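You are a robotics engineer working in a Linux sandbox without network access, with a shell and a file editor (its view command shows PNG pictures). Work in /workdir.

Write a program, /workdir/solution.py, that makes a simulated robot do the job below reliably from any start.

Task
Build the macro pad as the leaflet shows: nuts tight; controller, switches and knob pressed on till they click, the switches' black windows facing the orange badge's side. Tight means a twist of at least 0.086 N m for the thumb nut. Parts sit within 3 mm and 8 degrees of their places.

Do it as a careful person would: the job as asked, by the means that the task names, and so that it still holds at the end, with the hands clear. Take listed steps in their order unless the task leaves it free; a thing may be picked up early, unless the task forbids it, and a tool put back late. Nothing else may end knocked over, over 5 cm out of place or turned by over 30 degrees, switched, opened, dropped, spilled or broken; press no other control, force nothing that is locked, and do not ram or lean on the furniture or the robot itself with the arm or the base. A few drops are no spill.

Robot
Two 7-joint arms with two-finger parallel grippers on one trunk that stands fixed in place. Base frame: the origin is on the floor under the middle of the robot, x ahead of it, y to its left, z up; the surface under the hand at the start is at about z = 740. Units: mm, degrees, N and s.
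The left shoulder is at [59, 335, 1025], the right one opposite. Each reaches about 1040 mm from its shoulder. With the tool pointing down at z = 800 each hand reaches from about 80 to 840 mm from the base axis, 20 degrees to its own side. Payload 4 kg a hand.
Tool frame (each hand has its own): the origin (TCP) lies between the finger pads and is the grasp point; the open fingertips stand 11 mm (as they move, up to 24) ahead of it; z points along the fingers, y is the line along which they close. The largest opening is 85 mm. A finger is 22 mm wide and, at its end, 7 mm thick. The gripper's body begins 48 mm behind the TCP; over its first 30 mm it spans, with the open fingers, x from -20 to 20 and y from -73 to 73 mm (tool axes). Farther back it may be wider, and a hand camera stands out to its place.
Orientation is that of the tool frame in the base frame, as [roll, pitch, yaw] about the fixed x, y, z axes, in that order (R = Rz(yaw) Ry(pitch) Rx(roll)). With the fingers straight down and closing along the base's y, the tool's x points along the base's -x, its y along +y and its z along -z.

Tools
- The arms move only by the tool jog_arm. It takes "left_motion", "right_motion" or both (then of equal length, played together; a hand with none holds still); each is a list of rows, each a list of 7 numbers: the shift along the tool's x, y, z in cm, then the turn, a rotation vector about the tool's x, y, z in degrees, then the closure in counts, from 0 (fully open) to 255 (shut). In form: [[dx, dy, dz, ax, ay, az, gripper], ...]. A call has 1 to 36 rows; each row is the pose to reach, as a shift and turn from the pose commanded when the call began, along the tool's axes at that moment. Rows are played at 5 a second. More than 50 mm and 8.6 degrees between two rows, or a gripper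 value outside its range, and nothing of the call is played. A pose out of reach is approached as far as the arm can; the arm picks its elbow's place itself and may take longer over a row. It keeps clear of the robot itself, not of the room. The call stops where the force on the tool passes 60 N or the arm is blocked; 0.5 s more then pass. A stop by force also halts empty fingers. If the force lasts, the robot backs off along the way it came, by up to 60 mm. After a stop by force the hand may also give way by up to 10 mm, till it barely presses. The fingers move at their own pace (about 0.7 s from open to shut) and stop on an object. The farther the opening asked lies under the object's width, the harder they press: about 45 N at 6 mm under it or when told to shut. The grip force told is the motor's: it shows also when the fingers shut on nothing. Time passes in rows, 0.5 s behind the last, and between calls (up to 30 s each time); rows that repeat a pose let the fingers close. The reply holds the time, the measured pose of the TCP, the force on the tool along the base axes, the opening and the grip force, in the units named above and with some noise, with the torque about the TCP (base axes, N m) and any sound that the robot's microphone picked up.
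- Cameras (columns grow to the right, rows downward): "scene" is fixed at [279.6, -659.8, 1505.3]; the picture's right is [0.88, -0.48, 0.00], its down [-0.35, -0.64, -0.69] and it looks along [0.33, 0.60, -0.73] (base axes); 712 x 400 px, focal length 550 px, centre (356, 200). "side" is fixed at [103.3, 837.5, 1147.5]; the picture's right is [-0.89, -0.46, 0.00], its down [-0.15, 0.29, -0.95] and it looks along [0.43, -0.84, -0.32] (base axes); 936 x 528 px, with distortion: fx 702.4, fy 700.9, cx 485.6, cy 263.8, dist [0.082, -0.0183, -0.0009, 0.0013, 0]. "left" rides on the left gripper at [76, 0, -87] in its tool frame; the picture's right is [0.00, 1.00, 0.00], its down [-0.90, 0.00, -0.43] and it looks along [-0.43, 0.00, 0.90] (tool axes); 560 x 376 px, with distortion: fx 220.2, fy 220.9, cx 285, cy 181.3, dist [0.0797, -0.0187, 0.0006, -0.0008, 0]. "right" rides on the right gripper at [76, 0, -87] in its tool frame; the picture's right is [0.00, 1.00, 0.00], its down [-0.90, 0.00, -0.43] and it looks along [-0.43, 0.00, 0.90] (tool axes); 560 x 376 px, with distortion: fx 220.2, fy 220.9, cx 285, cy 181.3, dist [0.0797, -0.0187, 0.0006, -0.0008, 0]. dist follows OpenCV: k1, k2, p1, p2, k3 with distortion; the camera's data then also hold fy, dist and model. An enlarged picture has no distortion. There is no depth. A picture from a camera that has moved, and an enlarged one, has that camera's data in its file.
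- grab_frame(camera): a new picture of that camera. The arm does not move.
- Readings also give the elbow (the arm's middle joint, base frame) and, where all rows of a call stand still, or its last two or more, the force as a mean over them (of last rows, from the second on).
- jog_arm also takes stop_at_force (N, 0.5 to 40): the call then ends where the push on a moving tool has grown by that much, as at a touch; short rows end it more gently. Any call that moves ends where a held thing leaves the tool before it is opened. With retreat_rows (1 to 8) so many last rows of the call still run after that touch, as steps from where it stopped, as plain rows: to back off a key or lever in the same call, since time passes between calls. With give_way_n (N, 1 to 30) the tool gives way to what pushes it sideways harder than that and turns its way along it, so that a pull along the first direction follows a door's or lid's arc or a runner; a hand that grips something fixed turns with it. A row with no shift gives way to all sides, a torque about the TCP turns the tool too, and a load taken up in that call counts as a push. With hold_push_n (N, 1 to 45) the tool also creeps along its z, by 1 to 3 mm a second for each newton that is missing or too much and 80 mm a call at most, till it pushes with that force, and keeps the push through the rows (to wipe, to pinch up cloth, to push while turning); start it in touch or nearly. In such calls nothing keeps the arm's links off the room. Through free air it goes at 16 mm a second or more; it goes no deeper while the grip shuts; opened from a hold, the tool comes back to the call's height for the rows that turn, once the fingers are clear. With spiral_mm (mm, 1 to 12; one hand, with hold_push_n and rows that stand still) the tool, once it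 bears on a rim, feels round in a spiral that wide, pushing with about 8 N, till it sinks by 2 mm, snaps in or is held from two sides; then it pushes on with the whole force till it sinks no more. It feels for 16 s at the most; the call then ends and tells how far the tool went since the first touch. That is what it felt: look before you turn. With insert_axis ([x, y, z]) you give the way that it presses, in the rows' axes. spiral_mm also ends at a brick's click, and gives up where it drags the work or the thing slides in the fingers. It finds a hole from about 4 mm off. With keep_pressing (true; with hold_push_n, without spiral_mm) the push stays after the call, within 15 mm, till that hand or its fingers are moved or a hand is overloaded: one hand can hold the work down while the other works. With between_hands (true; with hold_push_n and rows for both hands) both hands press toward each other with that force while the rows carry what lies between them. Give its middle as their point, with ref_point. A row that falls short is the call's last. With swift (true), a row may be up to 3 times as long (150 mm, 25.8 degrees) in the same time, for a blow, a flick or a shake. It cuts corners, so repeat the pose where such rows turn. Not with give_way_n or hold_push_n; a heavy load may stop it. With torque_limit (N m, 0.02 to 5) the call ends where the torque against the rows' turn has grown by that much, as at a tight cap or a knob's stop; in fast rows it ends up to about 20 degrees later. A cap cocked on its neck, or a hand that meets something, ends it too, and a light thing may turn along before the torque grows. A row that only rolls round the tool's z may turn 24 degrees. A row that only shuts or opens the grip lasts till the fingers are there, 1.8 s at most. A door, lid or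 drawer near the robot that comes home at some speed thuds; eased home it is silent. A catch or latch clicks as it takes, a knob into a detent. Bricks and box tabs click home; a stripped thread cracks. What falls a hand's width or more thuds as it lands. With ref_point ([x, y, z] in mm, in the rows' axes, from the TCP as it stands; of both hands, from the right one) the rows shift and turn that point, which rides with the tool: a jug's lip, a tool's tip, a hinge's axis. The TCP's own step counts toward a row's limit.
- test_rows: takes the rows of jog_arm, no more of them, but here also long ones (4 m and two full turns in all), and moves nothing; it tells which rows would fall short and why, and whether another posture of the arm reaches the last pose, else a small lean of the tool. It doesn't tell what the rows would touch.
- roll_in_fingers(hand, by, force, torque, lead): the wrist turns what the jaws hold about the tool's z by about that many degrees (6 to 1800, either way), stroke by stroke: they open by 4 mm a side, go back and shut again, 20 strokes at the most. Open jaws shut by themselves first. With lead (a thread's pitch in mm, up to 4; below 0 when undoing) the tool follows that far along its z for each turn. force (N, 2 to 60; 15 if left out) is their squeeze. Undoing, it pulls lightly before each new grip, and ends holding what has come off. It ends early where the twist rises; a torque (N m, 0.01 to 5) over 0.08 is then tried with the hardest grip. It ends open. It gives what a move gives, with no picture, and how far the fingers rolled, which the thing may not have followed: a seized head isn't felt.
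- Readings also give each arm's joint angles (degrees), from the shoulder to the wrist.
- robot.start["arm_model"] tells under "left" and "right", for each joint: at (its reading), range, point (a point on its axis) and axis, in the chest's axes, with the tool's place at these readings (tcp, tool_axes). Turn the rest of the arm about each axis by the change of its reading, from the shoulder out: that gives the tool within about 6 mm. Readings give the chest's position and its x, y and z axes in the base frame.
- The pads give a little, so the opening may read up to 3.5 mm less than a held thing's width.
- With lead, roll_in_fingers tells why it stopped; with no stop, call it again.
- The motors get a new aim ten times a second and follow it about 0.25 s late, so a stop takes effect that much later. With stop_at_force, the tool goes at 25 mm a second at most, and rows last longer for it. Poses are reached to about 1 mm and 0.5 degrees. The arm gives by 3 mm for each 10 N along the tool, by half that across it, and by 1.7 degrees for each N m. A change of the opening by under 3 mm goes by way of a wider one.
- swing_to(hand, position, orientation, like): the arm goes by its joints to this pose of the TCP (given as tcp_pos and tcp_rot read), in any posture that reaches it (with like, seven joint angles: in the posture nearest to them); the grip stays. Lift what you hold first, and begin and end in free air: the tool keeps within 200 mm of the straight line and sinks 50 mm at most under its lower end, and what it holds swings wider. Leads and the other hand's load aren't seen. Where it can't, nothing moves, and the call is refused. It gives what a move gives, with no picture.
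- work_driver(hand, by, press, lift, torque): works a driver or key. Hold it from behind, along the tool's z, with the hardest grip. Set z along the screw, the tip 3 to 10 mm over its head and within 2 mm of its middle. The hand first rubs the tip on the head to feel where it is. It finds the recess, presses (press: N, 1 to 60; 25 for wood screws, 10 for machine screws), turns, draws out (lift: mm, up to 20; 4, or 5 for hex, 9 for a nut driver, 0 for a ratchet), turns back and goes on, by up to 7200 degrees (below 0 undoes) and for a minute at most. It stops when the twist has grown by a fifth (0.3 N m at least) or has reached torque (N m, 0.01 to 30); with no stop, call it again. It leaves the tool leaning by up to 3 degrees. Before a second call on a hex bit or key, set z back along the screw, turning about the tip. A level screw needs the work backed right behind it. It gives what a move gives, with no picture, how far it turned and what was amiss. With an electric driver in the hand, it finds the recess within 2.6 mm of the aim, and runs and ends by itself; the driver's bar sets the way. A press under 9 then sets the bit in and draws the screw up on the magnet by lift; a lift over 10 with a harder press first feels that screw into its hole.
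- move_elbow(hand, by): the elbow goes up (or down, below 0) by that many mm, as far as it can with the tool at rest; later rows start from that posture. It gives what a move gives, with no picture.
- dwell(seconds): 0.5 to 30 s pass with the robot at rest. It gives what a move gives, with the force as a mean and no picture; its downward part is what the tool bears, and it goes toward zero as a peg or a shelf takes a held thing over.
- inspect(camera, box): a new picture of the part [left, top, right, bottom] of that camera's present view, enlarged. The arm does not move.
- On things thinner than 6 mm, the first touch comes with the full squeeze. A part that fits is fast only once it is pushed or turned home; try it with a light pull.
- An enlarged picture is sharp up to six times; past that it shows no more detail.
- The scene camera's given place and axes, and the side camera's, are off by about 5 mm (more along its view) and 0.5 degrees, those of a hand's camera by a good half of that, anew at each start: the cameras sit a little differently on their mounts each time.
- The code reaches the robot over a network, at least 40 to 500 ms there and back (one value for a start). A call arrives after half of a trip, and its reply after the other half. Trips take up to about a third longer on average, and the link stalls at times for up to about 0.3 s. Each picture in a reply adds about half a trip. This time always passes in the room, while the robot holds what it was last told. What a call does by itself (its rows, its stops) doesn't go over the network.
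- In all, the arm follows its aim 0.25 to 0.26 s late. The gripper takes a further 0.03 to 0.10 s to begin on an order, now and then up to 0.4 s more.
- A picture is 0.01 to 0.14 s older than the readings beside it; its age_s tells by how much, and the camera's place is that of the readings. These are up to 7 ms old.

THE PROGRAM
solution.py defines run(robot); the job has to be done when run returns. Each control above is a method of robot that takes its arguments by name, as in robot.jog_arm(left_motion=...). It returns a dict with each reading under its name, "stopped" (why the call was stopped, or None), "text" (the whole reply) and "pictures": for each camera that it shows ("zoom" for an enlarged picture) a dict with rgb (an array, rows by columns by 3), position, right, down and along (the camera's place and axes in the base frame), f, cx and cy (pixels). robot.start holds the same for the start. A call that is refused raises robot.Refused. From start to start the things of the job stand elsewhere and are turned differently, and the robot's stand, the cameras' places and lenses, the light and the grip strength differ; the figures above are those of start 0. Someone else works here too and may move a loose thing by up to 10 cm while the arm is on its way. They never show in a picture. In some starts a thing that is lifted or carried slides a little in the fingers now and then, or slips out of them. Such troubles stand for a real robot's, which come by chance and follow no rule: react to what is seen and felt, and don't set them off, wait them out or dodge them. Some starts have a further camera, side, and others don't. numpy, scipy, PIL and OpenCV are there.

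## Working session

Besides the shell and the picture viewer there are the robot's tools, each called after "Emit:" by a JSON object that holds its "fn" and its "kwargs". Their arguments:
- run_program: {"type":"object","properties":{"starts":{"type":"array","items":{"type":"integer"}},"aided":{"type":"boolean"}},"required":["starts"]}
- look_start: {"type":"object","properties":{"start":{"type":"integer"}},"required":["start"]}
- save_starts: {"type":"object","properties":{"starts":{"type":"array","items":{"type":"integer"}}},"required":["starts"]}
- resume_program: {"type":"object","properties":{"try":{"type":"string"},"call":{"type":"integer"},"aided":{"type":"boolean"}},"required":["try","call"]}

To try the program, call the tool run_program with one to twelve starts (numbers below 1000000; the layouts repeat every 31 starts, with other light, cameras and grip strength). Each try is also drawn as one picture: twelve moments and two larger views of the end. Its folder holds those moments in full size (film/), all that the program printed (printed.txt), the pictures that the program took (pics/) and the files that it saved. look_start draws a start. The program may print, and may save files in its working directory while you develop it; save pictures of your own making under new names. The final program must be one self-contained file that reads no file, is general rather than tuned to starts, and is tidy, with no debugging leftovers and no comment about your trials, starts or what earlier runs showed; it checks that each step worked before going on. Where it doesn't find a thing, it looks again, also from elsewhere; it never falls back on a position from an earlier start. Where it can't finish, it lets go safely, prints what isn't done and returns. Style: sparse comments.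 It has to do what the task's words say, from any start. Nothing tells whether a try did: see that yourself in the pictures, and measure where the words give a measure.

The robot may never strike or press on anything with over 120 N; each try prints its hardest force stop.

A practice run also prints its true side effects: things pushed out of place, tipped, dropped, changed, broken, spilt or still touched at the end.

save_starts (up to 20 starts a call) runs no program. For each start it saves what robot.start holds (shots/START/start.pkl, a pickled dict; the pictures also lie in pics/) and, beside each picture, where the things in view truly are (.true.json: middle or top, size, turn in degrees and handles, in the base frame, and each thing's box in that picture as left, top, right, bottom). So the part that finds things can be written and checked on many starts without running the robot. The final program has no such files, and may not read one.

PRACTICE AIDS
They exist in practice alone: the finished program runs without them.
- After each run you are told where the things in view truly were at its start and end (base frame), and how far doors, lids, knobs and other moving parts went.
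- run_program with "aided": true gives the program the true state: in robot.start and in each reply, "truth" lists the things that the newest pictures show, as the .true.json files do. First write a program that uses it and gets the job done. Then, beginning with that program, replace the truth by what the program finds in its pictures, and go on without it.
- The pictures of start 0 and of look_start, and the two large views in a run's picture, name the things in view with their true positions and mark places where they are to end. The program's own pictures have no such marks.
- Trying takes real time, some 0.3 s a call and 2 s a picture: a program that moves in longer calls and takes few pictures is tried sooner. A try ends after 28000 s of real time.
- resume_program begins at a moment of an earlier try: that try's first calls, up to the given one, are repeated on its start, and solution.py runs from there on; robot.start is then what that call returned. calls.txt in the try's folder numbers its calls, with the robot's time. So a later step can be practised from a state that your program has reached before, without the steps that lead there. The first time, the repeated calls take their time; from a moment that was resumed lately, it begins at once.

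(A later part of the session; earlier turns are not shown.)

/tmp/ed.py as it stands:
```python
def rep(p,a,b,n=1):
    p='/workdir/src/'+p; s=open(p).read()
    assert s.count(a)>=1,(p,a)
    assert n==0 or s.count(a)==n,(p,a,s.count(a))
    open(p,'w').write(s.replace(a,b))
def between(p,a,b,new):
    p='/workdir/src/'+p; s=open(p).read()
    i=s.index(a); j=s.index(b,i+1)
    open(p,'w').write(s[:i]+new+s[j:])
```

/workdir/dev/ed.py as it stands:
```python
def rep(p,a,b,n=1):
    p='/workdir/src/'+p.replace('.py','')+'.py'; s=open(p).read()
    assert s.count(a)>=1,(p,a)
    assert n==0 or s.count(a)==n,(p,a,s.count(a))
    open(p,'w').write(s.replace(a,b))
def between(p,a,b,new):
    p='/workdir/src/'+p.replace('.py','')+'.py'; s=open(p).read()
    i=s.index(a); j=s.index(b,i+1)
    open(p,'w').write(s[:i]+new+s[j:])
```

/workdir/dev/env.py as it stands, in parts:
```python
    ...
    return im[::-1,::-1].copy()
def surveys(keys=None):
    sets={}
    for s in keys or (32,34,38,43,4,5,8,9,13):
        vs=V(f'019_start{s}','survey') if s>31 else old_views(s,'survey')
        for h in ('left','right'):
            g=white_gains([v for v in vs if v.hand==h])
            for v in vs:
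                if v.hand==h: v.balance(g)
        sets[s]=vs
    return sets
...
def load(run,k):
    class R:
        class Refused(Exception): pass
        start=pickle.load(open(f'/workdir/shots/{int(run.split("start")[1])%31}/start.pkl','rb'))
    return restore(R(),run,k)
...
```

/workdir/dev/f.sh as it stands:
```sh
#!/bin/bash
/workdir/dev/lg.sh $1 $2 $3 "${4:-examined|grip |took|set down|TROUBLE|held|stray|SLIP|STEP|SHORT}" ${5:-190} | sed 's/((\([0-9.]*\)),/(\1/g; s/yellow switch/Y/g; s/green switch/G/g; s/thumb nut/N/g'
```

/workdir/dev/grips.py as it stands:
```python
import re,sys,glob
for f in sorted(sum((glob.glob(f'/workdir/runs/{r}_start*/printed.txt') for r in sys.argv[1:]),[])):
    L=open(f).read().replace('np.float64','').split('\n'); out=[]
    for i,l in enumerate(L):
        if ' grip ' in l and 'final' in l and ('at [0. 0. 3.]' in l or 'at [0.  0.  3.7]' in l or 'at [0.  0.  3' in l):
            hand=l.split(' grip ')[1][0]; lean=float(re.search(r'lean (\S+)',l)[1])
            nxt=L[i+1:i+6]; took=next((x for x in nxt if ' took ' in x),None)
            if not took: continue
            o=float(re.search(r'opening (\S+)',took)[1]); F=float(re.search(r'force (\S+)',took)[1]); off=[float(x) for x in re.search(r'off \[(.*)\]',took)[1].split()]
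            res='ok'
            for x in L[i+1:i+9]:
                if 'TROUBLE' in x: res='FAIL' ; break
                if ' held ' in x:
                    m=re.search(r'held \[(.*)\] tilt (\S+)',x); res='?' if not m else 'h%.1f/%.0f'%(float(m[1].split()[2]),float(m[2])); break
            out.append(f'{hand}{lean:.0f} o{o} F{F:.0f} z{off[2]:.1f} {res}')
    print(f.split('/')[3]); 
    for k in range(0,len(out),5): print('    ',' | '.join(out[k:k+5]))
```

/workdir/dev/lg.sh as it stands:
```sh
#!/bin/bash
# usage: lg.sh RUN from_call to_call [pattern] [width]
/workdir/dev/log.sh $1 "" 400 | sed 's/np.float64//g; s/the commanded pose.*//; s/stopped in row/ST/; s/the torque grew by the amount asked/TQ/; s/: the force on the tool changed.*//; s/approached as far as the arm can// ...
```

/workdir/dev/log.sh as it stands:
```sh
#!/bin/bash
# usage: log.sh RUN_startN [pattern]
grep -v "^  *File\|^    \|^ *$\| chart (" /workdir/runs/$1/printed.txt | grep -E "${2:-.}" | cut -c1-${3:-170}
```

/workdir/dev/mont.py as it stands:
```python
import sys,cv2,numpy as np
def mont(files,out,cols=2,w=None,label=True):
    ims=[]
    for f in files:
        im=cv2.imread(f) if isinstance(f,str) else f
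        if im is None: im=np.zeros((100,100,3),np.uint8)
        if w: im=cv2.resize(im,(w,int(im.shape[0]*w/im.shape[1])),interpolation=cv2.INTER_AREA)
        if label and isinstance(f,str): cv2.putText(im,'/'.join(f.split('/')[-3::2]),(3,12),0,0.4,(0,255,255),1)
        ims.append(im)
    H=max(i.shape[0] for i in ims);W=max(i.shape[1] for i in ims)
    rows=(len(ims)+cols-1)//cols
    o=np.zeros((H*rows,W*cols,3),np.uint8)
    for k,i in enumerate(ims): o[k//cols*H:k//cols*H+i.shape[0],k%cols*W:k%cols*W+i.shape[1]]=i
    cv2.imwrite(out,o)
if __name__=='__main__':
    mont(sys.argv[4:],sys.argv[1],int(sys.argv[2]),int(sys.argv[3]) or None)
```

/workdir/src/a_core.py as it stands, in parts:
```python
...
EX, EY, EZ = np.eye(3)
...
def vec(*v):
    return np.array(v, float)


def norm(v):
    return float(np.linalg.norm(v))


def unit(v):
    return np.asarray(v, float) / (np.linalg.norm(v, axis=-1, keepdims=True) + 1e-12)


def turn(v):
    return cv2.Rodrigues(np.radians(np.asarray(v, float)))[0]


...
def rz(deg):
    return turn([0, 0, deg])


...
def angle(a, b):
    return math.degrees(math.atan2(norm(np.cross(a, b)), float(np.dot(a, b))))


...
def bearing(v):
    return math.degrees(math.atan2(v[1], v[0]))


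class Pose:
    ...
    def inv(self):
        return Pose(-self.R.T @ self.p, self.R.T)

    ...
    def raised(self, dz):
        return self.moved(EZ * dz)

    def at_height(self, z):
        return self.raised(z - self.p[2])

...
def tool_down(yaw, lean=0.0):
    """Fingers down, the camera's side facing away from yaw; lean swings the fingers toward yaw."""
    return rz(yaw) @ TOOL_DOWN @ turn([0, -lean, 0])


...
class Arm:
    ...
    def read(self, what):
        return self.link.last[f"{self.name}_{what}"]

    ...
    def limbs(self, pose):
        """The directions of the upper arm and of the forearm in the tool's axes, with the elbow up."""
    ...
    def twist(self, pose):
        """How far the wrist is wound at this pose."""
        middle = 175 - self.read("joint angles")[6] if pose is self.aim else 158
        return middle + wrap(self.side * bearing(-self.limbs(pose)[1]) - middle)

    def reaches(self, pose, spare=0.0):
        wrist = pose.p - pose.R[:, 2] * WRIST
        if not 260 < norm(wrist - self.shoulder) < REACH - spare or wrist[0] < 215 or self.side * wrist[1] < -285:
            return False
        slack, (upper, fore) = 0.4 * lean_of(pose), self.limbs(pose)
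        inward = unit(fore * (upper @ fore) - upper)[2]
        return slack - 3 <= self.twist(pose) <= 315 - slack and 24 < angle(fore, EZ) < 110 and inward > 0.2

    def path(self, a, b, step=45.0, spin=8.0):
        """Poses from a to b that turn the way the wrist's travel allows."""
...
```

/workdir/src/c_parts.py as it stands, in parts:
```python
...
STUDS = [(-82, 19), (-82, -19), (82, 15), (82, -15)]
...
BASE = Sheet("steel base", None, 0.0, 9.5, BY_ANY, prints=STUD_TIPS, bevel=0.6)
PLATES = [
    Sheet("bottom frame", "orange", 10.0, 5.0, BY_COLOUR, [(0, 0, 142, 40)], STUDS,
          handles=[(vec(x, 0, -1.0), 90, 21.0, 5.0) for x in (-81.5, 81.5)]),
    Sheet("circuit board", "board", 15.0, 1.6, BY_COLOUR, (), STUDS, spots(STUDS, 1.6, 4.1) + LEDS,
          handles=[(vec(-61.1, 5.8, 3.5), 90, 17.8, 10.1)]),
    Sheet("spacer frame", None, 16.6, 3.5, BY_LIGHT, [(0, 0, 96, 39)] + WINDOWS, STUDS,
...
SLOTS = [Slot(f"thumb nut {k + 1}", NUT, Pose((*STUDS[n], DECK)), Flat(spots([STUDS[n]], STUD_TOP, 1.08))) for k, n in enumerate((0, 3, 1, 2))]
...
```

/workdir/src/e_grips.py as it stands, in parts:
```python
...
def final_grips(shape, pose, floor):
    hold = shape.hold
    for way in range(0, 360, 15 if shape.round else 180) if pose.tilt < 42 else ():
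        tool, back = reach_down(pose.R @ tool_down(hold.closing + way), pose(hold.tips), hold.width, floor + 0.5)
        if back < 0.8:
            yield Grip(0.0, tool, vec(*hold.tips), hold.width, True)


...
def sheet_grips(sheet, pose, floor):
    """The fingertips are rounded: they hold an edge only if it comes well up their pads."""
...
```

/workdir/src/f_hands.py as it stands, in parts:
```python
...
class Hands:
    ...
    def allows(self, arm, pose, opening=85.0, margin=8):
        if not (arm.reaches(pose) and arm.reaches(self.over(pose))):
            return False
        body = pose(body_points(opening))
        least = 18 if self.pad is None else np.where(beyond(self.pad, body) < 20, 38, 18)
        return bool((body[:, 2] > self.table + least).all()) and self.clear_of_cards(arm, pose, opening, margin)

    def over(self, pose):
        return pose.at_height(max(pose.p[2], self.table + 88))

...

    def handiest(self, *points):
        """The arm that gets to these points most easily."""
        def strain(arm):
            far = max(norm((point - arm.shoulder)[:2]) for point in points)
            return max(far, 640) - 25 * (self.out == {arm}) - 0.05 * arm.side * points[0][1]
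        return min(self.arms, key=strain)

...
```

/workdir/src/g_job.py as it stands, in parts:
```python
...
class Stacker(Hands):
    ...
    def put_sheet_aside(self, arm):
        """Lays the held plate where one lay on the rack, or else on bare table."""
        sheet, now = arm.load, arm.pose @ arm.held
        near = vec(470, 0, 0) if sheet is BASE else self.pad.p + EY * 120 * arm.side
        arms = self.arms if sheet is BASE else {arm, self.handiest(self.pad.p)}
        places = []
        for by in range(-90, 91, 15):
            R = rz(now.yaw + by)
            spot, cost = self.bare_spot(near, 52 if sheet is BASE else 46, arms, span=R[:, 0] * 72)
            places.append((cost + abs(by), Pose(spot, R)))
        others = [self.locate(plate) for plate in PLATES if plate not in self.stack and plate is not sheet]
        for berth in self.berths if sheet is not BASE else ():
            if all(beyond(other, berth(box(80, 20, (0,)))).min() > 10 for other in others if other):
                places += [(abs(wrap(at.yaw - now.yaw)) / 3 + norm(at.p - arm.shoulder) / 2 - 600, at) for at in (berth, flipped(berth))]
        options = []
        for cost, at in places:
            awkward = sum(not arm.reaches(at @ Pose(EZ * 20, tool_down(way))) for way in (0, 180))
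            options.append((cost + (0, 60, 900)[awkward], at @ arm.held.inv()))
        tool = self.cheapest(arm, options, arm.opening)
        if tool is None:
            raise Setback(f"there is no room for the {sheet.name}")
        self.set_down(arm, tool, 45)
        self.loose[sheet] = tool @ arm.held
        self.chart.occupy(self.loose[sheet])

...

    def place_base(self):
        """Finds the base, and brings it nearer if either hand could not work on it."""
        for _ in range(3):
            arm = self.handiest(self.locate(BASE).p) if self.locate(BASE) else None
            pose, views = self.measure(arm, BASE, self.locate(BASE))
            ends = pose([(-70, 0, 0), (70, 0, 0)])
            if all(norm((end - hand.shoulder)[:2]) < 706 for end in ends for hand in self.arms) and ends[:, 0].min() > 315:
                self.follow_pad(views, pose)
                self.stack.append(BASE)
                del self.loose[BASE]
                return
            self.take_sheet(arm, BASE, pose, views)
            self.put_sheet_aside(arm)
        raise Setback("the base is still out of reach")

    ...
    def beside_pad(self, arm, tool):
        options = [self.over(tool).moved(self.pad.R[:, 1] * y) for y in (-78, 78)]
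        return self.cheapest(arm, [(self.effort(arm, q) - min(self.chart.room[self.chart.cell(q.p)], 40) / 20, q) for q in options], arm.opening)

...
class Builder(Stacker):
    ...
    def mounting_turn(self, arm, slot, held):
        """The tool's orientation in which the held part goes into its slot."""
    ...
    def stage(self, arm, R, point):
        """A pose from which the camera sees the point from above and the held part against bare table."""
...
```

Emit:
{"fn": "run_program", "kwargs": {"starts": [7,0,4,14]}}

```text
start 7: the program ran to its end; ended at 1986 s after 887 calls; force stops 0; side effects: none; picture: runs/032_start7/film.png
truly, at the start (base frame, mm): steel base middle [694.0, 30.0, 754.0], turned 61.0 degrees; bottom frame middle [770.0, 256.0, 754.0], turned -89.0 degrees; pad circuit board middle [572.0, 3.0, 750.0], turned 84.0 degrees; spacer frame middle [600.0, 254.0, 754.0], turned -89.0 degrees; switch plate middle [855.0, 257.0, 753.0], turned -89.0 degrees; thumb nut middle [650.0, -233.0, 749.0], turned -103.0 degrees; thumb nut middle [502.0, 120.0, 745.0], turned -152.0 degrees; thumb nut middle [356.0, -106.0, 745.0], turned -147.0 degrees; thumb nut middle [692.0, -92.0, 745.0], turned 41.0 degrees; plug-in controller middle [435.0, -6.0, 746.0], turned 155.0 degrees; pad switch middle [688.0, -247.0, 751.0], turned 52.0 degrees; pad switch middle [717.0, -145.0, 751.0], turned 98.0 degrees; pad switch middle [494.0, -61.0, 747.0], turned -180.0 degrees; pad switch middle [503.0, -206.0, 755.0], turned 81.0 degrees; pad switch middle [643.0, -159.0, 751.0], turned 6.0 degrees; pad switch middle [479.0, 74.0, 747.0], turned -35.0 degrees
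truly, at the end (base frame, mm): steel base middle [408.0, 105.0, 754.0], turned 62.0 degrees; bottom frame middle [408.0, 105.0, 752.0], turned 62.0 degrees; pad circuit board middle [408.0, 105.0, 765.0], turned 62.0 degrees; spacer frame middle [408.0, 105.0, 758.0], turned 62.0 degrees; switch plate middle [408.0, 105.0, 761.0], turned 62.0 degrees; thumb nut middle [433.0, 184.0, 767.0], turned -180.0 degrees; thumb nut middle [460.0, 170.0, 767.0], turned -59.0 degrees; thumb nut middle [352.0, 42.0, 767.0], turned -100.0 degrees; thumb nut middle [385.0, 24.0, 767.0], turned -29.0 degrees; plug-in controller middle [373.0, 54.0, 767.0], turned 62.0 degrees; pad switch middle [416.0, 100.0, 761.0], turned 61.0 degrees; pad switch middle [390.0, 93.0, 761.0], turned 62.0 degrees; pad switch middle [381.0, 76.0, 761.0], turned 62.0 degrees; pad switch middle [408.0, 126.0, 761.0], turned 62.0 degrees; pad switch middle [417.0, 143.0, 761.0], turned 62.0 degrees; pad switch middle [398.0, 67.0, 761.0], turned 62.0 degrees
865 1947s] pressed 8 [ 1.28 -0.56  9.79] [-0.2 -0.8  3.4]
[872 1957s] pressed 8 [0.09 0.2  1.69] [-0.7 -0.8  0.8]
[873 1959s]    SOUND heard: snap | stopped in row 5 (right hand): the force on the tool changed by as much as was asked; the commanded pose now lies on the row's line, as far along as the tool got
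[873 1959s] pressed 16 [-0.05 -0.07  0.29] [-0.9 -2.4  1.7]
[875 1962s] STEP 26 final check call 875
[881 1970s] pad <[0.11 0.19 0.01] tilt 0.0 yaw -0.0> 0.92
[881 1970s] check [array([35.12, 11.74, 27.6 ])] clicks 12
[885 1980s] pressed with the fingertips 0.2 0
LEFT []
[887 1986s] END

start 0: the program ran to its end; ended at 1636 s after 712 calls; force stops 0; side effects: none; picture: runs/032_start0/film.png
truly, at the start (base frame, mm): steel base middle [543.0, 10.0, 754.0], turned -90.0 degrees; bottom frame middle [635.0, 303.0, 754.0], turned -78.0 degrees; pad circuit board middle [552.0, 285.0, 762.0], turned -78.0 degrees; spacer frame middle [469.0, 267.0, 754.0], turned -78.0 degrees; switch plate middle [718.0, 320.0, 753.0], turned -78.0 degrees; thumb nut middle [451.0, 21.0, 745.0], turned 120.0 degrees; thumb nut middle [390.0, -246.0, 745.0], turned 106.0 degrees; thumb nut middle [669.0, -313.0, 750.0], turned -146.0 degrees; thumb nut middle [344.0, -45.0, 745.0], turned 126.0 degrees; plug-in controller middle [626.0, -178.0, 750.0], turned 85.0 degrees; pad switch middle [630.0, -39.0, 747.0], turned -107.0 degrees; pad switch middle [640.0, 101.0, 747.0], turned -43.0 degrees; pad switch middle [706.0, -302.0, 751.0], turned 165.0 degrees; pad switch middle [537.0, -279.0, 755.0], turned 64.0 degrees; pad switch middle [476.0, -29.0, 747.0], turned 90.0 degrees; pad switch middle [670.0, -357.0, 747.0], turned 162.0 degrees
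truly, at the end (base frame, mm): steel base middle [544.0, 13.0, 754.0], turned -91.0 degrees; bottom frame middle [543.0, 14.0, 752.0], turned -91.0 degrees; pad circuit board middle [543.0, 14.0, 765.0], turned -91.0 degrees; spacer frame middle [543.0, 14.0, 758.0], turned -91.0 degrees; switch plate middle [543.0, 14.0, 761.0], turned -91.0 degrees; thumb nut middle [526.0, 95.0, 767.0], turned 113.0 degrees; thumb nut middle [527.0, -69.0, 767.0], turned 45.0 degrees; thumb nut middle [557.0, -69.0, 767.0], turned 101.0 degrees; thumb nut middle [564.0, 95.0, 767.0], turned -154.0 degrees; plug-in controller middle [551.0, 74.0, 767.0], turned -91.0 degrees; pad switch middle [552.0, -6.0, 761.0], turned -91.0 degrees; pad switch middle [553.0, 32.0, 761.0], turned -91.0 degrees; pad switch middle [533.0, -24.0, 761.0], turned -91.0 degrees; pad switch middle [534.0, 14.0, 761.0], turned -91.0 degrees; pad switch middle [535.0, 52.0, 761.0], turned -92.0 degrees; pad switch middle [552.0, -25.0, 761.0], turned -91.0 degrees
83 view 151
[694 1600s] marks [-0.01 -0.15  0.  ] 0.7
[697 1607s] pressed 8 [-0.69  0.05  1.4 ] [-0.7  0.4  0.9]
[698 1609s]    SOUND heard: snap | stopped in row 5 (right hand): the force on the tool changed by as much as was asked; the commanded pose now lies on the row's line, as far along as the tool got
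[698 1609s] pressed 16 [-0.4  -0.36 -0.  ] [-1.7 -2.1  1.2]
[700 1612s] STEP 26 final check call 700
[706 1620s] pad <[ 0.55 -0.15 -0.04] tilt 0.0 yaw 0.2> 0.9
[706 1620s] check [array([54.86,  0.43, 27.6 ])] clicks 12
[710 1630s] pressed with the fingertips 0.2 0
LEFT []
[712 1636s] END

start 4: the program ran to its end; ended at 1635 s after 810 calls; force stops 0; side effects: none; picture: runs/032_start4/film.png
truly, at the start (base frame, mm): steel base middle [490.0, 148.0, 754.0], turned 1.0 degrees; bottom frame middle [560.0, 362.0, 754.0], turned -100.0 degrees; pad circuit board middle [734.0, 358.0, 758.0], turned -170.0 degrees; spacer frame middle [393.0, 393.0, 754.0], turned -100.0 degrees; switch plate middle [644.0, 347.0, 753.0], turned -100.0 degrees; thumb nut middle [660.0, 159.0, 745.0], turned 40.0 degrees; thumb nut middle [358.0, -92.0, 745.0], turned -52.0 degrees; thumb nut middle [670.0, -344.0, 745.0], turned -169.0 degrees; thumb nut middle [623.0, -89.0, 749.0], turned -114.0 degrees; plug-in controller middle [671.0, -27.0, 746.0], turned -13.0 degrees; pad switch middle [497.0, -227.0, 755.0], turned -164.0 degrees; pad switch middle [560.0, 12.0, 747.0], turned -44.0 degrees; pad switch middle [694.0, -158.0, 751.0], turned 117.0 degrees; pad switch middle [715.0, -172.0, 752.0], turned -4.0 degrees; pad switch middle [676.0, 91.0, 747.0], turned -156.0 degrees; pad switch middle [589.0, -222.0, 748.0], turned -87.0 degrees
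truly, at the end (base frame, mm): steel base middle [491.0, 151.0, 754.0], turned 1.0 degrees; bottom frame middle [491.0, 151.0, 752.0], turned 1.0 degrees; pad circuit board middle [491.0, 151.0, 765.0], turned 1.0 degrees; spacer frame middle [491.0, 151.0, 758.0], turned 1.0 degrees; switch plate middle [491.0, 151.0, 761.0], turned 1.0 degrees; thumb nut middle [408.0, 168.0, 767.0], turned 10.0 degrees; thumb nut middle [409.0, 130.0, 767.0], turned -51.0 degrees; thumb nut middle [573.0, 168.0, 767.0], turned -33.0 degrees; thumb nut middle [573.0, 138.0, 767.0], turned -75.0 degrees; plug-in controller middle [430.0, 157.0, 767.0], turned 2.0 degrees; pad switch middle [510.0, 161.0, 761.0], turned 1.0 degrees; pad switch middle [453.0, 160.0, 761.0], turned 1.0 degrees; pad switch middle [510.0, 142.0, 761.0], turned 2.0 degrees; pad switch middle [529.0, 142.0, 761.0], turned 1.0 degrees; pad switch middle [453.0, 141.0, 761.0], turned 1.0 degrees; pad switch middle [529.0, 161.0, 761.0], turned 1.0 degrees
. 0. 7.] crowd 0.2
[788 1601s] took False 0.39 opening 17.6 force 32.2 off [ 0.13  0.52 -0.49]
[791 1606s] held [-0.09  0.13  0.03] tilt 1.13 score 0.9 agree 0.98 view 166
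[792 1606s] slot knob <[-0.71 -0.17 -0.  ] tilt 0.0 yaw -0.0> 0.98 view 167
[792 1606s] marks [-0.03  0.09  0.  ] 0.71
[799 1617s] pressed 8 [ 0.28 -0.14  1.48] [-0.8 -0.3  0.7]
[800 1619s]    SOUND heard: snap
[800 1619s] pressed 16 [ 0.17 -0.04  0.38] [-3.9 -3.9 10.5]
[802 1621s] STEP 26 final check call 802
[808 1627s] pad <[ 0.2   0.18 -0.  ] tilt 0.0 yaw 0.0> 0.92
[808 1627s] check [] clicks 12
LEFT []
[810 1634s] END

start 14: the program ran to its end; ended at 2066 s after 1439 calls; force stops 0; side effects: none; picture: runs/032_start14/film.png
truly, at the start (base frame, mm): steel base middle [403.0, 146.0, 754.0], turned -176.0 degrees; bottom frame middle [580.0, 377.0, 754.0], turned -70.0 degrees; pad circuit board middle [594.0, 40.0, 750.0], turned -5.0 degrees; spacer frame middle [419.0, 320.0, 754.0], turned -70.0 degrees; switch plate middle [660.0, 406.0, 753.0], turned -70.0 degrees; thumb nut middle [756.0, 262.0, 745.0], turned 178.0 degrees; thumb nut middle [704.0, 4.0, 745.0], turned 119.0 degrees; thumb nut middle [556.0, 174.0, 745.0], turned 2.0 degrees; thumb nut middle [455.0, 26.0, 745.0], turned -40.0 degrees; plug-in controller middle [656.0, -98.0, 750.0], turned 0.0 degrees; pad switch middle [745.0, -7.0, 747.0], turned -26.0 degrees; pad switch middle [697.0, 183.0, 747.0], turned -86.0 degrees; pad switch middle [715.0, -191.0, 751.0], turned -36.0 degrees; pad switch middle [595.0, -105.0, 748.0], turned 95.0 degrees; pad switch middle [582.0, 239.0, 747.0], turned 5.0 degrees; pad switch middle [442.0, -54.0, 747.0], turned 58.0 degrees
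truly, at the end (base frame, mm): steel base middle [402.0, 147.0, 754.0], turned -176.0 degrees; bottom frame middle [401.0, 147.0, 752.0], turned -176.0 degrees; pad circuit board middle [401.0, 147.0, 765.0], turned -176.0 degrees; spacer frame middle [401.0, 147.0, 758.0], turned -176.0 degrees; switch plate middle [401.0, 147.0, 761.0], turned -176.0 degrees; thumb nut middle [756.0, 262.0, 745.0], turned 178.0 degrees; thumb nut middle [704.0, 4.0, 745.0], turned 119.0 degrees; thumb nut middle [485.0, 133.0, 767.0], turned 83.0 degrees; thumb nut middle [374.0, 46.0, 745.0], turned -15.0 degrees; plug-in controller middle [656.0, -98.0, 750.0], turned 0.0 degrees; pad switch middle [745.0, -7.0, 747.0], turned -26.0 degrees; pad switch middle [697.0, 183.0, 747.0], turned -86.0 degrees; pad switch middle [715.0, -191.0, 751.0], turned -36.0 degrees; pad switch middle [595.0, -105.0, 748.0], turned 95.0 degrees; pad switch middle [582.0, 239.0, 747.0], turned 5.0 degrees; pad switch middle [442.0, -54.0, 747.0], turned 58.0 degrees
moving cost 27.79 28.07 lean 0.0 at [0.  0.  7.5] crowd 0.0
[1432 2056s] took False -0.37 opening 15.6 force 40.2 off [-0.5   0.48  0.37]
[1435 2060s] set down -0.24 lean 1.0 opening 15.6
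thumb nut 2: the thumb nut 2 did not go into its place
[1437 2062s] TROUBLE the thumb nut 2 did not go into its place
LEFT ['thumb nut 2', 'thumb nut 3', 'thumb nut 4', 'controller', 'green switch 1', 'green switch 2', 'yellow switch 1', 'yellow switch 2', 'yellow switch 3', 'yellow switch 4', 'yellow switch 5', 'yellow switch 6', 'yellow switch 7', 'yellow switch 8', 'knob', 'final check']
[1439 2066s] END
```

```bash
cd /workdir; grep -h TROUBLE runs/032_start{7,0,4}/printed.txt | cut -c1-150; echo; dev/f.sh 032_start14 150 480 "" 170 | head -50; dev/lg.sh 032_start14 0 480 "pad <|steel base <"
```

```text
[100 209s] TROUBLE the fingers did not get the circuit board
[317 670s] TROUBLE the fingers did not get the thumb nut
[521 1261s] TROUBLE the green switch slipped out of the fingers
[191 347s] TROUBLE the thumb nut slipped out of the fingers
[377 831s] TROUBLE the fingers did not get the thumb nut

[163 260s] grip left final cost 0.0 1.9 lean 25.33 at [ 0. 0. -2.13] crowd 0.0
[166 268s] took False -0.05 opening 56.1 force 36.8 off [-0.83 1.13 -0.31]
[169 272s] held <[-0.09 -0.06 0.46] tilt 0.7 yaw 0.0> 0.92 1 pad <[ 0.39 -0.54 -0.02] tilt 0.0 yaw 0.1> 0.84 view 59
[183 287s] STEP 7 switch plate call 183
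[187 293s] grip left final cost 0.0 5.52 lean 0.18 at [ 0. 0. -3.3] crowd 0.02
[191 302s] took False -0.25 opening 56.1 force 38.1 off [0.62 0.08 0.25]
[194 307s] held <[ 0.3 0.09 -0.06] tilt 0.3 yaw -0.4> 0.96 1 pad <[-0.38 -0.68 -0.05] tilt 0.0 yaw -0.1> 0.89 view 64
[203 317s] STEP 8 squaring of the stack call 203
[219 335s] STEP 9 survey of the small parts call 219
[245 364s] STEP 10 N 1 call 245
[249 369s] examined [555.67 173.87 749.8 ] [(0.93 'N')] <[555.96 173.66 739.94] tilt 0.1 yaw -1.3> views 88
[249 369s] grip left final cost 0.0 3.28 lean 0.0 at [0. 0. 5.5] crowd 0.0
[252 374s] took False -0.07 opening 15.3 force 34.6 off [-0.5 0.24 0.17]
[255 379s] held [-0.08 -0.05 0.04] tilt 3.54 score 0.8 agree 0.98 view 90
[291 503s] STEP 11 N 2 call 291
[295 508s] examined [455.59 26.38 749.8 ] [(0.92 'N')] <[455.4 26.72 740. ] tilt 0.1 yaw -0.5> views 92
[295 508s] grip left moving cost 27.79 28.07 lean 0.0 at [0. 0. 7.5] crowd 0.0
[298 514s] took False 0.23 opening 15.4 force 40.3 off [-0.37 -0.1 -0.33]
[301 519s] set down -0.34 lean 1.0 opening 15.4
[307 525s] examined [391.59 45.9 749.8 ] [(0.95 'N')] <[391.53 46.25 739.67] tilt 0.1 yaw 4.4> views 94
[307 525s] grip left moving cost 27.79 28.07 lean 0.0 at [0. 0. 7.5] crowd 0.0
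[310 532s] took False -0.57 opening 15.6 force 40.9 off [-0.04 0.13 0.47]
[313 536s] set down 0.24 lean 1.0 opening 15.6
[319 542s] examined [392.05 45.31 749.8 ] [(0.92 'N')] <[391.88 45.67 740.09] tilt 0.1 yaw 3.5> views 96
[319 542s] grip left moving cost 27.79 28.07 lean 0.0 at [0. 0. 7.5] crowd 0.0
[322 548s] took False -0.47 opening 15.4 force 41.2 off [0.18 0.27 0.17]
[325 552s] set down -0.15 lean 1.0 opening 15.4
[331 558s] examined [392.19 45.78 749.8 ] [(0.94 'N')] <[392.16 46.16 739.92] tilt 0.1 yaw 3.4> views 98
[331 558s] grip left moving cost 27.79 28.07 lean 0.0 at [0. 0. 7.5] crowd 0.0
[334 564s] took False -0.27 opening 15.8 force 39.0 off [0.58 0.76 0.07]
[337 568s] set down 0.03 lean 1.0 opening 15.8
[343 575s] examined [391.42 45.8 749.8 ] [(0.95 'N')] <[391.41 46.18 740. ] tilt 0.1 yaw 3.1> views 100
[343 575s] grip left moving cost 27.79 28.07 lean 0.0 at [0. 0. 7.5] crowd 0.0
[346 581s] took False 0.43 opening 15.7 force 41.0 off [ 0.49 0.11 -0.43]
[349 585s] set down -0.16 lean 1.0 opening 15.7
[355 591s] examined [391.3 44.56 749.8 ] [(0.92 'N')] <[391.22 44.95 740.41] tilt 0.1 yaw 1.7> views 102
[355 591s] grip left moving cost 27.79 28.07 lean 0.0 at [0. 0. 7.5] crowd 0.0
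[358 597s] took False 0.03 opening 15.7 force 40.5 off [ 0.47 -0.19 -0.03]
[361 601s] set down -0.25 lean 1.0 opening 15.7
[367 607s] examined [391.59 45.39 749.8 ] [(0.93 'N')] <[391.62 45.79 740.07] tilt 0.1 yaw 2.0> views 104
[367 607s] grip left moving cost 27.79 28.07 lean 0.0 at [0. 0. 7.5] crowd 0.0
[370 613s] took False 0.03 opening 15.6 force 40.7 off [ 0.31 0.02 -0.23]
[373 617s] set down -0.55 lean 1.0 opening 15.6
[375 619s] TROUBLE the N 2 did not go into its place
[405 654s] examined [391.29 45.5 749.8 ] [(0.93 'N')] <[391.71 45.42 740.15] tilt 0.1 yaw 1.1> views 121
[405 654s] grip left moving cost 27.79 28.07 lean 0.0 at [0. 0. 7.5] crowd 0.0
[409 660s] took False -0.17 opening 14.9 force 40.9 off [-0.18 -0.82 0.17]
[412 665s] set down -0.35 lean 1.0 opening 14.9
[418 671s] examined [458.19 46.39 749.8 ] [(0.93 'N')] <[458.42 46.67 739.89] tilt 0.1 yaw 3.9> views 123
[418 671s] grip left moving cost 27.79 28.1 lean 0.0 at [0. 0. 7.5] crowd 0.0
[54 95s] steel base <[402.54 146.38 739.95] tilt 0.0 yaw -175.8> scores [0.89, 0.67] from guess [-0.6 0.33 0.41]
[66 118s] held <[-0.05 0.04 -1.88] tilt 0.6 yaw 0.0> 0.95 1 pad <[-0.23 0.31 -0.01] tilt 0.0 yaw 0.3> 0.87 view 28
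[102 174s] held <[0.05 0.21 0.04] tilt 0.5 yaw 0.0> 0.91 1 pad <[-0.44 0.04 0.01] tilt 0.0 yaw 0.1> 0.93 view 35
[159 254s] pad <[ 0.21 -0.54 -0.02] tilt 0.0 yaw 0.0> 0.78
[169 272s] held <[-0.09 -0.06 0.46] tilt 0.7 yaw 0.0> 0.92 1 pad <[ 0.39 -0.54 -0.02] tilt 0.0 yaw 0.1> 0.84 view 59
[194 307s] held <[ 0.3 0.09 -0.06] tilt 0.3 yaw -0.4> 0.96 1 pad <[-0.38 -0.68 -0.05] tilt 0.0 yaw -0.1> 0.89 view 64
[209 323s] pad <[-0.3 -0.53 0. ] tilt 0.0 yaw 0.1> 0.88
[219 335s] pad <[ 0.95 -0.55 -0.06] tilt 0.0 yaw -0.1> 0.92
[245 364s] pad <[ 0.25 -0.15 0.03] tilt 0.0 yaw 0.0> 0.92
[401 648s] pad <[ 0.89 -0.32 0.03] tilt 0.0 yaw -0.0> 0.92
```

```bash
cd /workdir && cat > dev/t.py <<'E'
exec(open('/workdir/dev/env.py').read())
job=load('032_start14',11); arm=job.arms[0]
for z in (765,791,828,900):
    print(z,end=': ')
    for r in range(280,440,15):
        q=Pose(arm.shoulder*vec(1,1,0)+rz(-35)@vec(r,0,z),tool_down(-35+150))
        up,fore=arm.limbs(q); inward=unit(fore*(up@fore)-up)[2]
        print(r,round(angle(fore,EZ)),round(inward,2),int(arm.reaches(q)),end=' | ')
    print()
import glob
T=[l.split() for f in glob.glob('/workdir/runs/0[23]*/twist.txt') for l in open(f)]
T=np.array([[1 if t[0]=='left' else -1]+[float(x) for x in t[1:]] for t in T if len(t)==14])
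r=np.hypot(T[:,4]-59,T[:,5]-335*T[:,0])
for a,b in ((250,320),(320,340),(340,360),(360,380),(380,400),(400,440)):
    k=(r>a)&(r<=b)&(T[:,2]<3)&(T[:,6]<860)
    if k.any(): print(a,b,k.sum(),'model bend',T[k,3].min(),T[k,3].max(),'j6',T[k,12].min(),T[k,12].max(),'j4',T[k,10].min(),T[k,10].max(),'j5',T[k,11].min(),T[k,11].max())
print(job.link.robot.start.get('arm_model',{}).get('left') if hasattr(job.link,'robot') else '')
E
python3 dev/t.py 2>&1 | cut -c1-260; python3 - <<'E'
import pickle
d=pickle.load(open('/workdir/shots/0/start.pkl','rb'))['arm_model']['left']
print([j['range'] for j in (d['joints'] if 'joints' in d else d.values()) if isinstance(j,dict)])
E
```

```text
765: 280 11 0.19 0 | 295 13 0.22 0 | 310 15 0.26 0 | 325 17 0.29 0 | 340 19 0.32 0 | 355 21 0.36 0 | 370 23 0.39 0 | 385 25 0.42 1 | 400 26 0.45 1 | 415 28 0.47 1 | 430 30 0.5 1 | 
791: 280 17 0.29 0 | 295 19 0.32 0 | 310 20 0.35 0 | 325 22 0.38 0 | 340 24 0.4 0 | 355 26 0.43 1 | 370 27 0.46 1 | 385 29 0.48 1 | 400 31 0.51 1 | 415 32 0.54 1 | 430 34 0.56 1 | 
828: 280 26 0.43 1 | 295 27 0.46 1 | 310 28 0.48 1 | 325 30 0.5 1 | 340 31 0.52 1 | 355 33 0.54 1 | 370 34 0.56 1 | 385 35 0.58 1 | 400 37 0.6 1 | 415 38 0.62 1 | 430 40 0.64 1 | 
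900: 280 43 0.68 1 | 295 43 0.69 1 | 310 44 0.69 1 | 325 45 0.7 1 | 340 46 0.71 1 | 355 46 0.72 1 | 370 47 0.74 1 | 385 48 0.75 1 | 400 49 0.76 1 | 415 51 0.77 1 | 430 52 0.79 1 | 
250 320 6 model bend 25.0 36.0 j6 28.5 35.9 j4 125.8 134.9 j5 -10.5 37.7
320 340 25 model bend 29.0 37.0 j6 28.9 40.9 j4 122.4 127.8 j5 -30.8 44.1
340 360 49 model bend 28.0 38.0 j6 29.2 48.0 j4 119.5 125.2 j5 -37.7 49.6
360 380 83 model bend 27.0 40.0 j6 27.0 79.9 j4 116.2 121.4 j5 -32.3 70.6
380 400 184 model bend 27.0 41.0 j6 27.9 85.9 j4 111.2 119.5 j5 -41.0 75.5
400 440 791 model bend 28.0 46.0 j6 29.3 85.1 j4 104.1 115.7 j5 -57.4 79.0
{'at': [-6.95, 24.11, -32.4, 82.96, 12.99, 76.64, 153.83], 'range': [[-175.0, 175.0], [-126.0, 126.0], [-175.0, 175.0], [2.0, 145.0], [-175.0, 175.0], [-117.0, 117.0], [-175.0, 175.0]], 'point': [[60.0, 330.0, -128.4], [59.4, 335.3, 0.0], [143.9, 352.1, 192.0]
[]
```

```bash
cd /workdir/dev && cat > /tmp/e.py <<'E'
import sys; sys.path.insert(0,'/workdir/dev')
from ed import *
rep('a_core','24 < angle(fore, EZ) < 110','20 < angle(fore, EZ) < 110')
rep('f_hands','''            far = max(norm((point - arm.shoulder)[:2]) for point in points)
            return max(far, 640) - 25''','''            near, far = np.sort([norm((point - arm.shoulder)[:2]) for point in points])[[0, -1]]
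            return max(far, 640, 4 * far - 2100) + 2 * max(365 - near, 0) - 25''')
E
python3 /tmp/e.py; cd ..; cat > dev/sweep.py <<'E'
exec(open('/workdir/dev/env.py').read())
import collections
job=load('032_start14',11); job.chart.cards[:]=2000; rng=np.random.default_rng(1); bad=collections.Counter(); n=0
def feasible(arm,slot):
    place=(job.pad@slot.pose).p; ok=0
    for g in list(final_grips(slot.shape,Pose((0,0,0)),-100))[:2]:
        held=g.tool.inv(); R=job.mounting_turn(arm,slot,held); tool=Pose(place-R@held.p,R)
        ok+=bool(arm.reaches(tool,3) and arm.reaches(job.over(tool)) and job.stage(arm,R,place))
    return ok
while n<int(sys.argv[1]):
    pose=Pose((rng.uniform(330,730),rng.uniform(-250,250),job.table),rz(rng.uniform(0,360)))
    ends=pose([(-70,0,0),(70,0,0)])
    if not (all(norm((end-h.shoulder)[:2])<706 for end in ends for h in job.arms) and ends[:,0].min()>315): continue
    n+=1; job.pad=pose; fails=[]
    for out in ({job.arms[0]},{job.arms[1]}):
        job.out=out
        for slot in SLOTS[:7]+SLOTS[-1:]:
            place=(pose@slot.pose).p
            for arm in {job.handiest(place),job.handiest(vec(500,0,740),place)}:
                if not feasible(arm,slot): fails.append((slot.name,arm.name,round(norm((place-arm.shoulder)[:2]))))
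        arm=job.handiest(pose.p)
        for sheet in PLATES:
            ok=0
            for g in sheet_grips(sheet,pose.raised(sheet.seat),0):
                if g.final and g.cost<1: ok+=bool(job.allows(arm,g.tool,56) and job.beside_pad(arm,g.tool))
            if not ok: fails.append((sheet.name,arm.name))
    if fails: print(pose,sorted(set(fails)))
E
timeout 500 python3 dev/sweep.py 150 | cut -c1-220
```

```text
<[ 356.12 -223.91  739.8 ] tilt 0.0 yaw 76.1> [('thumb nut 1', 'left', 685), ('thumb nut 3', 'left', 708), ('thumb nut 3', 'right', 297)]
<[385.13 241.87 739.8 ] tilt 0.0 yaw 1.0> [('bottom frame', 'left')]
<[367.74 204.13 739.8 ] tilt 0.0 yaw -88.2> [('thumb nut 1', 'right', 701), ('thumb nut 3', 'right', 684)]
<[392.48 236.42 739.8 ] tilt 0.0 yaw -31.2> [('thumb nut 1', 'right', 687)]
<[435.71 232.99 739.8 ] tilt 0.0 yaw 142.9> [('thumb nut 2', 'right', 706)]
<[380.52 237.76 739.8 ] tilt 0.0 yaw -64.3> [('bottom frame', 'left'), ('controller', 'right', 699), ('thumb nut 1', 'left', 303), ('thumb nut 1', 'right', 722), ('thumb nut 3', 'right', 693)]
<[348.66 225.43 739.8 ] tilt 0.0 yaw 74.9> [('thumb nut 4', 'left', 298), ('thumb nut 4', 'right', 708)]
<[420.95 242.82 739.8 ] tilt 0.0 yaw -34.4> [('thumb nut 1', 'right', 709)]
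```

```bash
cd /workdir/dev && cat > /tmp/e.py <<'E'
import sys; sys.path.insert(0,'/workdir/dev')
from ed import *
between('f_hands','    def handiest(self, *points):','    def survey','''    def works_at(self, arm, point):
        """Whether the hand can stand upright at this point, with its wrist free to turn."""
        tool = Pose(point, tool_down(bearing(point - arm.shoulder) + arm.side * 150)).at_height(self.table + 30)
        return arm.reaches(tool, 5) and arm.reaches(self.over(tool))

    def handiest(self, *points):
        """The arm that gets to these points most easily."""
        def strain(arm):
            far = max(norm((point - arm.shoulder)[:2]) for point in points)
            awkward = sum(not self.works_at(arm, point) for point in points)
            return max(far, 640, 4 * far - 2100) + 100 * awkward - 25 * (self.out == {arm}) - 0.05 * arm.side * points[0][1]
        return min(self.arms, key=strain)

''')
rep('g_job','''    def place_base(self):
        """Finds the base, and brings it nearer if either hand could not work on it."""''','''    def well_placed(self, base):
        ends = base([(-70, 0, 0), (70, 0, 0)])
        near = all(norm((end - arm.shoulder)[:2]) < 706 for end in ends for arm in self.arms) and ends[:, 0].min() > 315
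        return near and all(self.works_at(self.handiest(point), point) for point in base([(x, y, 0) for x, y in STUDS + [(0, 0)]]))

    def place_base(self):
        """Finds the base, and brings it to the middle if the hands could not work on it."""''')
rep('g_job','''            ends = pose([(-70, 0, 0), (70, 0, 0)])
            if all(norm((end - hand.shoulder)[:2]) < 706 for end in ends for hand in self.arms) and ends[:, 0].min() > 315:
''','''            if self.well_placed(pose):
''')
E
python3 /tmp/e.py; cd ..; sed -i "s/^    ends=pose.*//; s/^    if not (all(norm.*/    if not job.well_placed(pose): continue/" dev/sweep.py; timeout 550 python3 dev/sweep.py 250 | cut -c1-220; cat > dev/t.py <<'E'
exec(open('/workdir/dev/env.py').read())
from truth import truth
job=load('032_start14',11)
import json
for s in range(16):
    t=[x for x in json.load(open(sorted(glob.glob(f'/workdir/shots/{s}/pics/*scene*.true.json'))[0])) ] 
    t=t if isinstance(t[0],dict) else json.load(open(sorted(glob.glob(f'/workdir/shots/{s}/pics/*scene*.true.json'))[0]))[t[0]]
    if s==0: print(str(t)[:300])
    break
E
python3 dev/t.py; cat dev/truth.py
```

```text
0.0
import json,glob,numpy as np
def truth(s):
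    T={}
    for f in glob.glob(f'/workdir/shots/{s%31}/pics/*.true.json'):
        d=json.load(open(f))
        for t in (d if isinstance(d,list) else d.get('things',d)): T[(t['name'],tuple(t['centre']))]=t
    return list(T.values())
```

```bash
cd /workdir/dev && cat > /tmp/e.py <<'E'
import sys; sys.path.insert(0,'/workdir/dev')
from ed import *
rep('g_job','''            options.append((cost + (0, 60, 900)[awkward], at @ arm.held.inv()))''','''            cost += (0, 60, 900)[awkward] + 2000 * (sheet is BASE and not self.well_placed(at))
            options.append((cost, at @ arm.held.inv()))''')
E
python3 /tmp/e.py; cd ..; python3 dev/grips.py 032 2>&1 | head -1; sed -i "s/'at \[0. 0. 3.\]' in l/'0.  2.8]' in l or &/" dev/grips.py; python3 dev/grips.py 032; for s in 7 0 4 14; do echo == $s; dev/lg.sh 032_start$s 0 999 "stroke|tightened|twist|nut top|nut at" 200 | awk '/stroke/{n++; if($0~/ST /) print n, $0; next} /nut top/{print n" strokes", $0; n=0; next} {print}' | cut -c1-120 | grep -v "nut at 3 True \[.* [34]\.[0-9]* *\]"; done; grep -c "pop" runs/032_start*/printed.txt
```

```text
032_start0
032_start0
     r0 o11.6 F18 z0.0 h-0.0/0 | r0 o11.5 F20 z-0.4 h-0.0/1 | r0 o11.7 F18 z-0.5 h-0.0/1 | l0 o11.2 F20 z-0.8 h-0.0/0 | l0 o11.6 F18 z-0.6 h-0.0/1
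     r0 o11.8 F13 z-0.6 h-0.0/0 | r0 o12.0 F17 z0.1 h-0.0/0 | r29 o11.9 F20 z-0.7 h-0.0/1 | r0 o11.8 F19 z-0.6 h-0.0/1 | r0 o12.4 F18 z-0.1 h-0.0/0
032_start14
032_start4
     l0 o11.5 F10 z-0.2 h-0.0/1 | l29 o11.2 F18 z-0.6 h-0.0/1 | l0 o11.4 F5 z-0.5 h-0.0/1 | l0 o11.8 F16 z-0.4 h-0.0/1 | l0 o12.1 F8 z0.2 h0.0/1
     r0 o12.1 F11 z-0.3 h-0.0/1 | r0 o11.4 F10 z-0.3 h-0.0/0 | r0 o11.8 F17 z0.2 h0.0/0 | r0 o11.6 F16 z-0.3 h-0.0/1 | l0 o11.7 F9 z-0.1 h0.0/0
032_start7
     r0 o12.0 F14 z0.2 ? | l0 o12.0 F11 z0.1 h-0.0/1 | r0 o11.8 F17 z-0.6 h-0.0/1 | r0 o11.6 F8 z-0.5 h0.0/1 | r0 o12.1 F7 z-0.2 h-0.0/0
     r0 o11.8 F10 z0.0 h0.0/0 | r0 o12.4 F10 z-0.4 h-0.0/1 | r0 o12.5 F12 z0.5 h-0.0/1 | r0 o12.4 F14 z0.2 h-0.0/1 | r0 o11.8 F6 z-0.2 h0.0/0
     r0 o11.3 F9 z-0.9 h0.0/1
== 7
8 [295 624s] stroke [353.1 43.3 790.9] [0. 0.4 0.2] 15.5 25.7 -111 ST 30 (left hand): TQ; 
[300 638s] tightened 37.7 [353. 43.4 790.7] [ 0.4 0. -0.2] 15.8 22 ST 13 (left hand): TQ; 
[301 640s] twist -0.01 
8 strokes [307 651s] nut top 0.4
[362 744s] nut at 3 True [ 0.91 -0.73 6.5 ]
[363 746s] nut at 8 False [ 0.26 -0.22 4. ]
[369 754s] nut at 3 True [ 0.48 -0.17 6.7 ]
[370 756s] nut at 8 True [ 0.42 -0.1 6.7 ]
8 [387 853s] stroke [458.7 171.2 789.3] [-1.7 1.2 0.7] 15.4 25.5 -115 ST 30 (left hand): TQ; 
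[392 865s] tightened 38.0 [459.9 170. 788.8] [-1.2 -0.7 0. ] 15.7 13 ST 8 (left hand): TQ; 
[393 867s] twist 0.08 
8 strokes [399 877s] nut top 0.3
1 [422 926s] stroke [384.4 24.3 789.2] [-2.1 0.7 0.4] 15.9 23.4 -80 ST 31 (right hand): TQ; 
[427 941s] tightened 38.2 [386.6 24.2 790.2] [-2.3 -2.9 0.6] 15.7 60 None
8 [438 1025s] stroke [385.6 24.3 790.2] [ 0.3 -0.4 0.9] 15.7 26.5 -98 ST 30 (right hand): TQ; 
[443 1036s] tightened 38.1 [385.8 25.7 790.5] [0.3 1.3 0.3] 16.0 6 ST 4 (right hand): TQ; 
[444 1038s] twist 0.05 
8 strokes [450 1049s] nut top 0.4
8 [474 1170s] stroke [432.5 184.4 790.3] [-0.2 0.1 1.3] 15.7 26.3 -130 ST 29 (right hand): TQ; 
[479 1184s] tightened 37.5 [433.6 184. 790.2] [ 1. -0.9 0.4] 16.2 12 ST 7 (right hand): TQ; 
[480 1186s] twist 0.13 
8 strokes [486 1197s] nut top 0.2
== 0
4 [241 470s] stroke [562.3 92.8 789.5] [0.2 0.2 0. ] 15.6 45.4 -90 ST 31 (left hand): TQ; 
[246 485s] tightened 44.5 [562. 92.1 790.4] [-2.7 -0.5 0.4] 15.8 60 None
6 [252 514s] stroke [562.3 92.8 789.3] [-1.3 0.5 1.1] 15.6 44.8 -88 ST 31 (left hand): TQ; 
[257 529s] tightened 45.0 [563. 92.9 790.3] [-2.6 2. 0.6] 15.6 60 None
7 [262 548s] stroke [563. 93.4 789.6] [ 0.1 -0.8 0.2] 16.0 44.4 -78 ST 31 (left hand): TQ; 
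[267 563s] tightened 45.4 [563.2 93.7 789.9] [2.4 2.3 0.1] 15.8 60 None
8 [272 580s] stroke [562.5 93.3 790. ] [-0.8 -0.1 0.8] 16.0 44.8 -67 ST 31 (left hand): TQ; 
[277 594s] tightened 44.9 [563.7 92.4 790.7] [ 1.2 -1.9 0.2] 16.2 23 ST 13 (left hand): TQ; 
[278 596s] twist 0.01 
8 strokes [284 607s] nut top 0.5
8 [323 751s] stroke [526.6 -69.8 788.1] [-1. 0.5 -0.1] 16.0 44.8 -138 ST 29 (right hand): TQ; 
[328 764s] tightened 44.7 [527.9 -70.2 788.5] [-1.1 1.2 0. ] 15.7 11 ST 7 (right hand): TQ; 
[329 766s] twist 0.01 
8 strokes [335 776s] nut top 0.4
8 [375 923s] stroke [524.9 94.2 792.6] [-0.9 -0.1 0.5] 15.6 44.9 -92 ST 31 (left hand): TQ; 
[380 938s] tightened 44.4 [526.1 95.9 788.3] [-1.2 0.5 -0.6] 15.7 23 ST 12 (left hand): TQ; 
[381 940s] twist 0.04 
8 strokes [387 952s] nut top 0.3
[403 987s] nut at 3 True [0.03 0.68 5.72]
[404 989s] nut at 8 False [0.04 1.26 3.72]
8 [420 1091s] stroke [558. -69.1 787.2] [-0.9 -0.4 2.2] 15.6 45.3 -130 ST 29 (right hand): TQ; 
[425 1103s] tightened 44.9 [558. -67.8 789. ] [-1.4 0.7 -0.1] 16.0 10 ST 7 (right hand): TQ; 
[426 1105s] twist 0.06 
8 strokes [432 1115s] nut top 0.5
== 4
3 [222 378s] stroke [405.6 166.8 789.4] [-1.9 0.3 1.6] 15.6 28.6 -88 ST 31 (left hand): TQ; 
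[227 392s] tightened 41.3 [406.2 167.3 790. ] [-2.8 -1.1 1.2] 15.6 60 None
8 [236 449s] stroke [407.1 166.4 789.4] [-0.7 0.4 -0.9] 15.7 28.5 -42 ST 32 (left hand): TQ; 
[241 460s] tightened 40.6 [407.8 165.9 790.6] [1.5 0. 0.9] 16.0 21 ST 11 (left hand): TQ; 
[242 462s] twist 0.01 
8 strokes [248 470s] nut top 0.3
8 [275 583s] stroke [572. 136.9 790.2] [-0.5 1.7 0.7] 15.6 26.2 -135 ST 29 (left hand): TQ; 
[280 596s] tightened 40.8 [571.9 135.9 788.6] [-0.8 -1.1 0.7] 15.7 15 ST 9 (left hand): TQ; 
[281 598s] twist 0.08 
8 strokes [287 605s] nut top 0.3
[303 629s] nut at 3 True [-0.12 -0.36 5.56]
[304 630s] nut at 8 True [-0.41 -0.06 2.96]
1 [306 641s] stroke [408.9 128.8 789.1] [-1.7 -2.2 0.3] 16.2 27.9 -48 ST 32 (left hand): TQ; 
[311 654s] tightened 41.3 [408.1 129.8 790.6] [-0.6 -0.3 0.3] 15.5 60 None
4 [318 691s] stroke [410.2 129.6 789.2] [1.5 0.7 0.4] 15.9 29.2 -52 ST 32 (left hand): TQ; 
[323 704s] tightened 40.7 [409.5 129.7 790.4] [1.3 0.4 3.7] 15.6 60 None
7 [330 741s] stroke [408.5 129.6 789. ] [ 0.8 0. -1.2] 15.8 29.5 -56 ST 32 (left hand): TQ; 
[335 754s] tightened 40.9 [408.6 128.6 789.5] [-2.6 -0.2 -0.3] 15.6 60 None
8 [340 764s] stroke [408.2 127. 790.9] [ 0.7 -0.9 0.7] 15.4 25.1 135 ST 8 (left hand): TQ; 
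[345 776s] tightened 40.6 [409.1 129.9 789.6] [-0.2 1.6 0. ] 16.1 13 ST 7 (left hand): TQ; 
[346 778s] twist 0.03 
8 strokes [352 785s] nut top 0.2
[424 896s] nut at 3 True [-0.26 -0.3 6.5 ]
[425 898s] nut at 8 False [0.13 0.17 4.2 ]
[429 902s] nut at 3 True [-0.68 -0.28 7. ]
[430 904s] nut at 8 True [-0.59 0.07 7. ]
8 [450 1006s] stroke [572.9 169.1 788.1] [-1.7 1.5 1.6] 15.4 28.6 -130 ST 29 (left hand): TQ; 
[455 1016s] tightened 40.3 [572.2 168.1 789.1] [ 0.2 0.5 -1.1] 16.0 5 ST 4 (left hand): TQ; 
[456 1018s] twist 0.07 
8 strokes [462 1026s] nut top 0.3
== 14
1 [263 397s] stroke [484.3 135.3 789.3] [-0.1 0.3 0.6] 15.9 29.7 -17 ST 33 (left hand): TQ; 
[268 409s] tightened 41.2 [484.3 133.3 790.6] [-2.6 -0.3 -0.2] 15.6 60 None
8 [279 482s] stroke [484.8 133.4 790.7] [ 0. -0.6 0.6] 15.7 28.8 119 ST 7 (left hand): TQ; 
[284 494s] tightened 40.7 [484.7 133.5 789.4] [-0.6 0.2 -0.3] 15.5 19 ST 11 (left hand): TQ; 
[285 496s] twist 0.06 
8 strokes [291 503s] nut top 0.3
runs/032_start0/printed.txt:2
runs/032_start14/printed.txt:0
runs/032_start4/printed.txt:1
runs/032_start7/printed.txt:0
```

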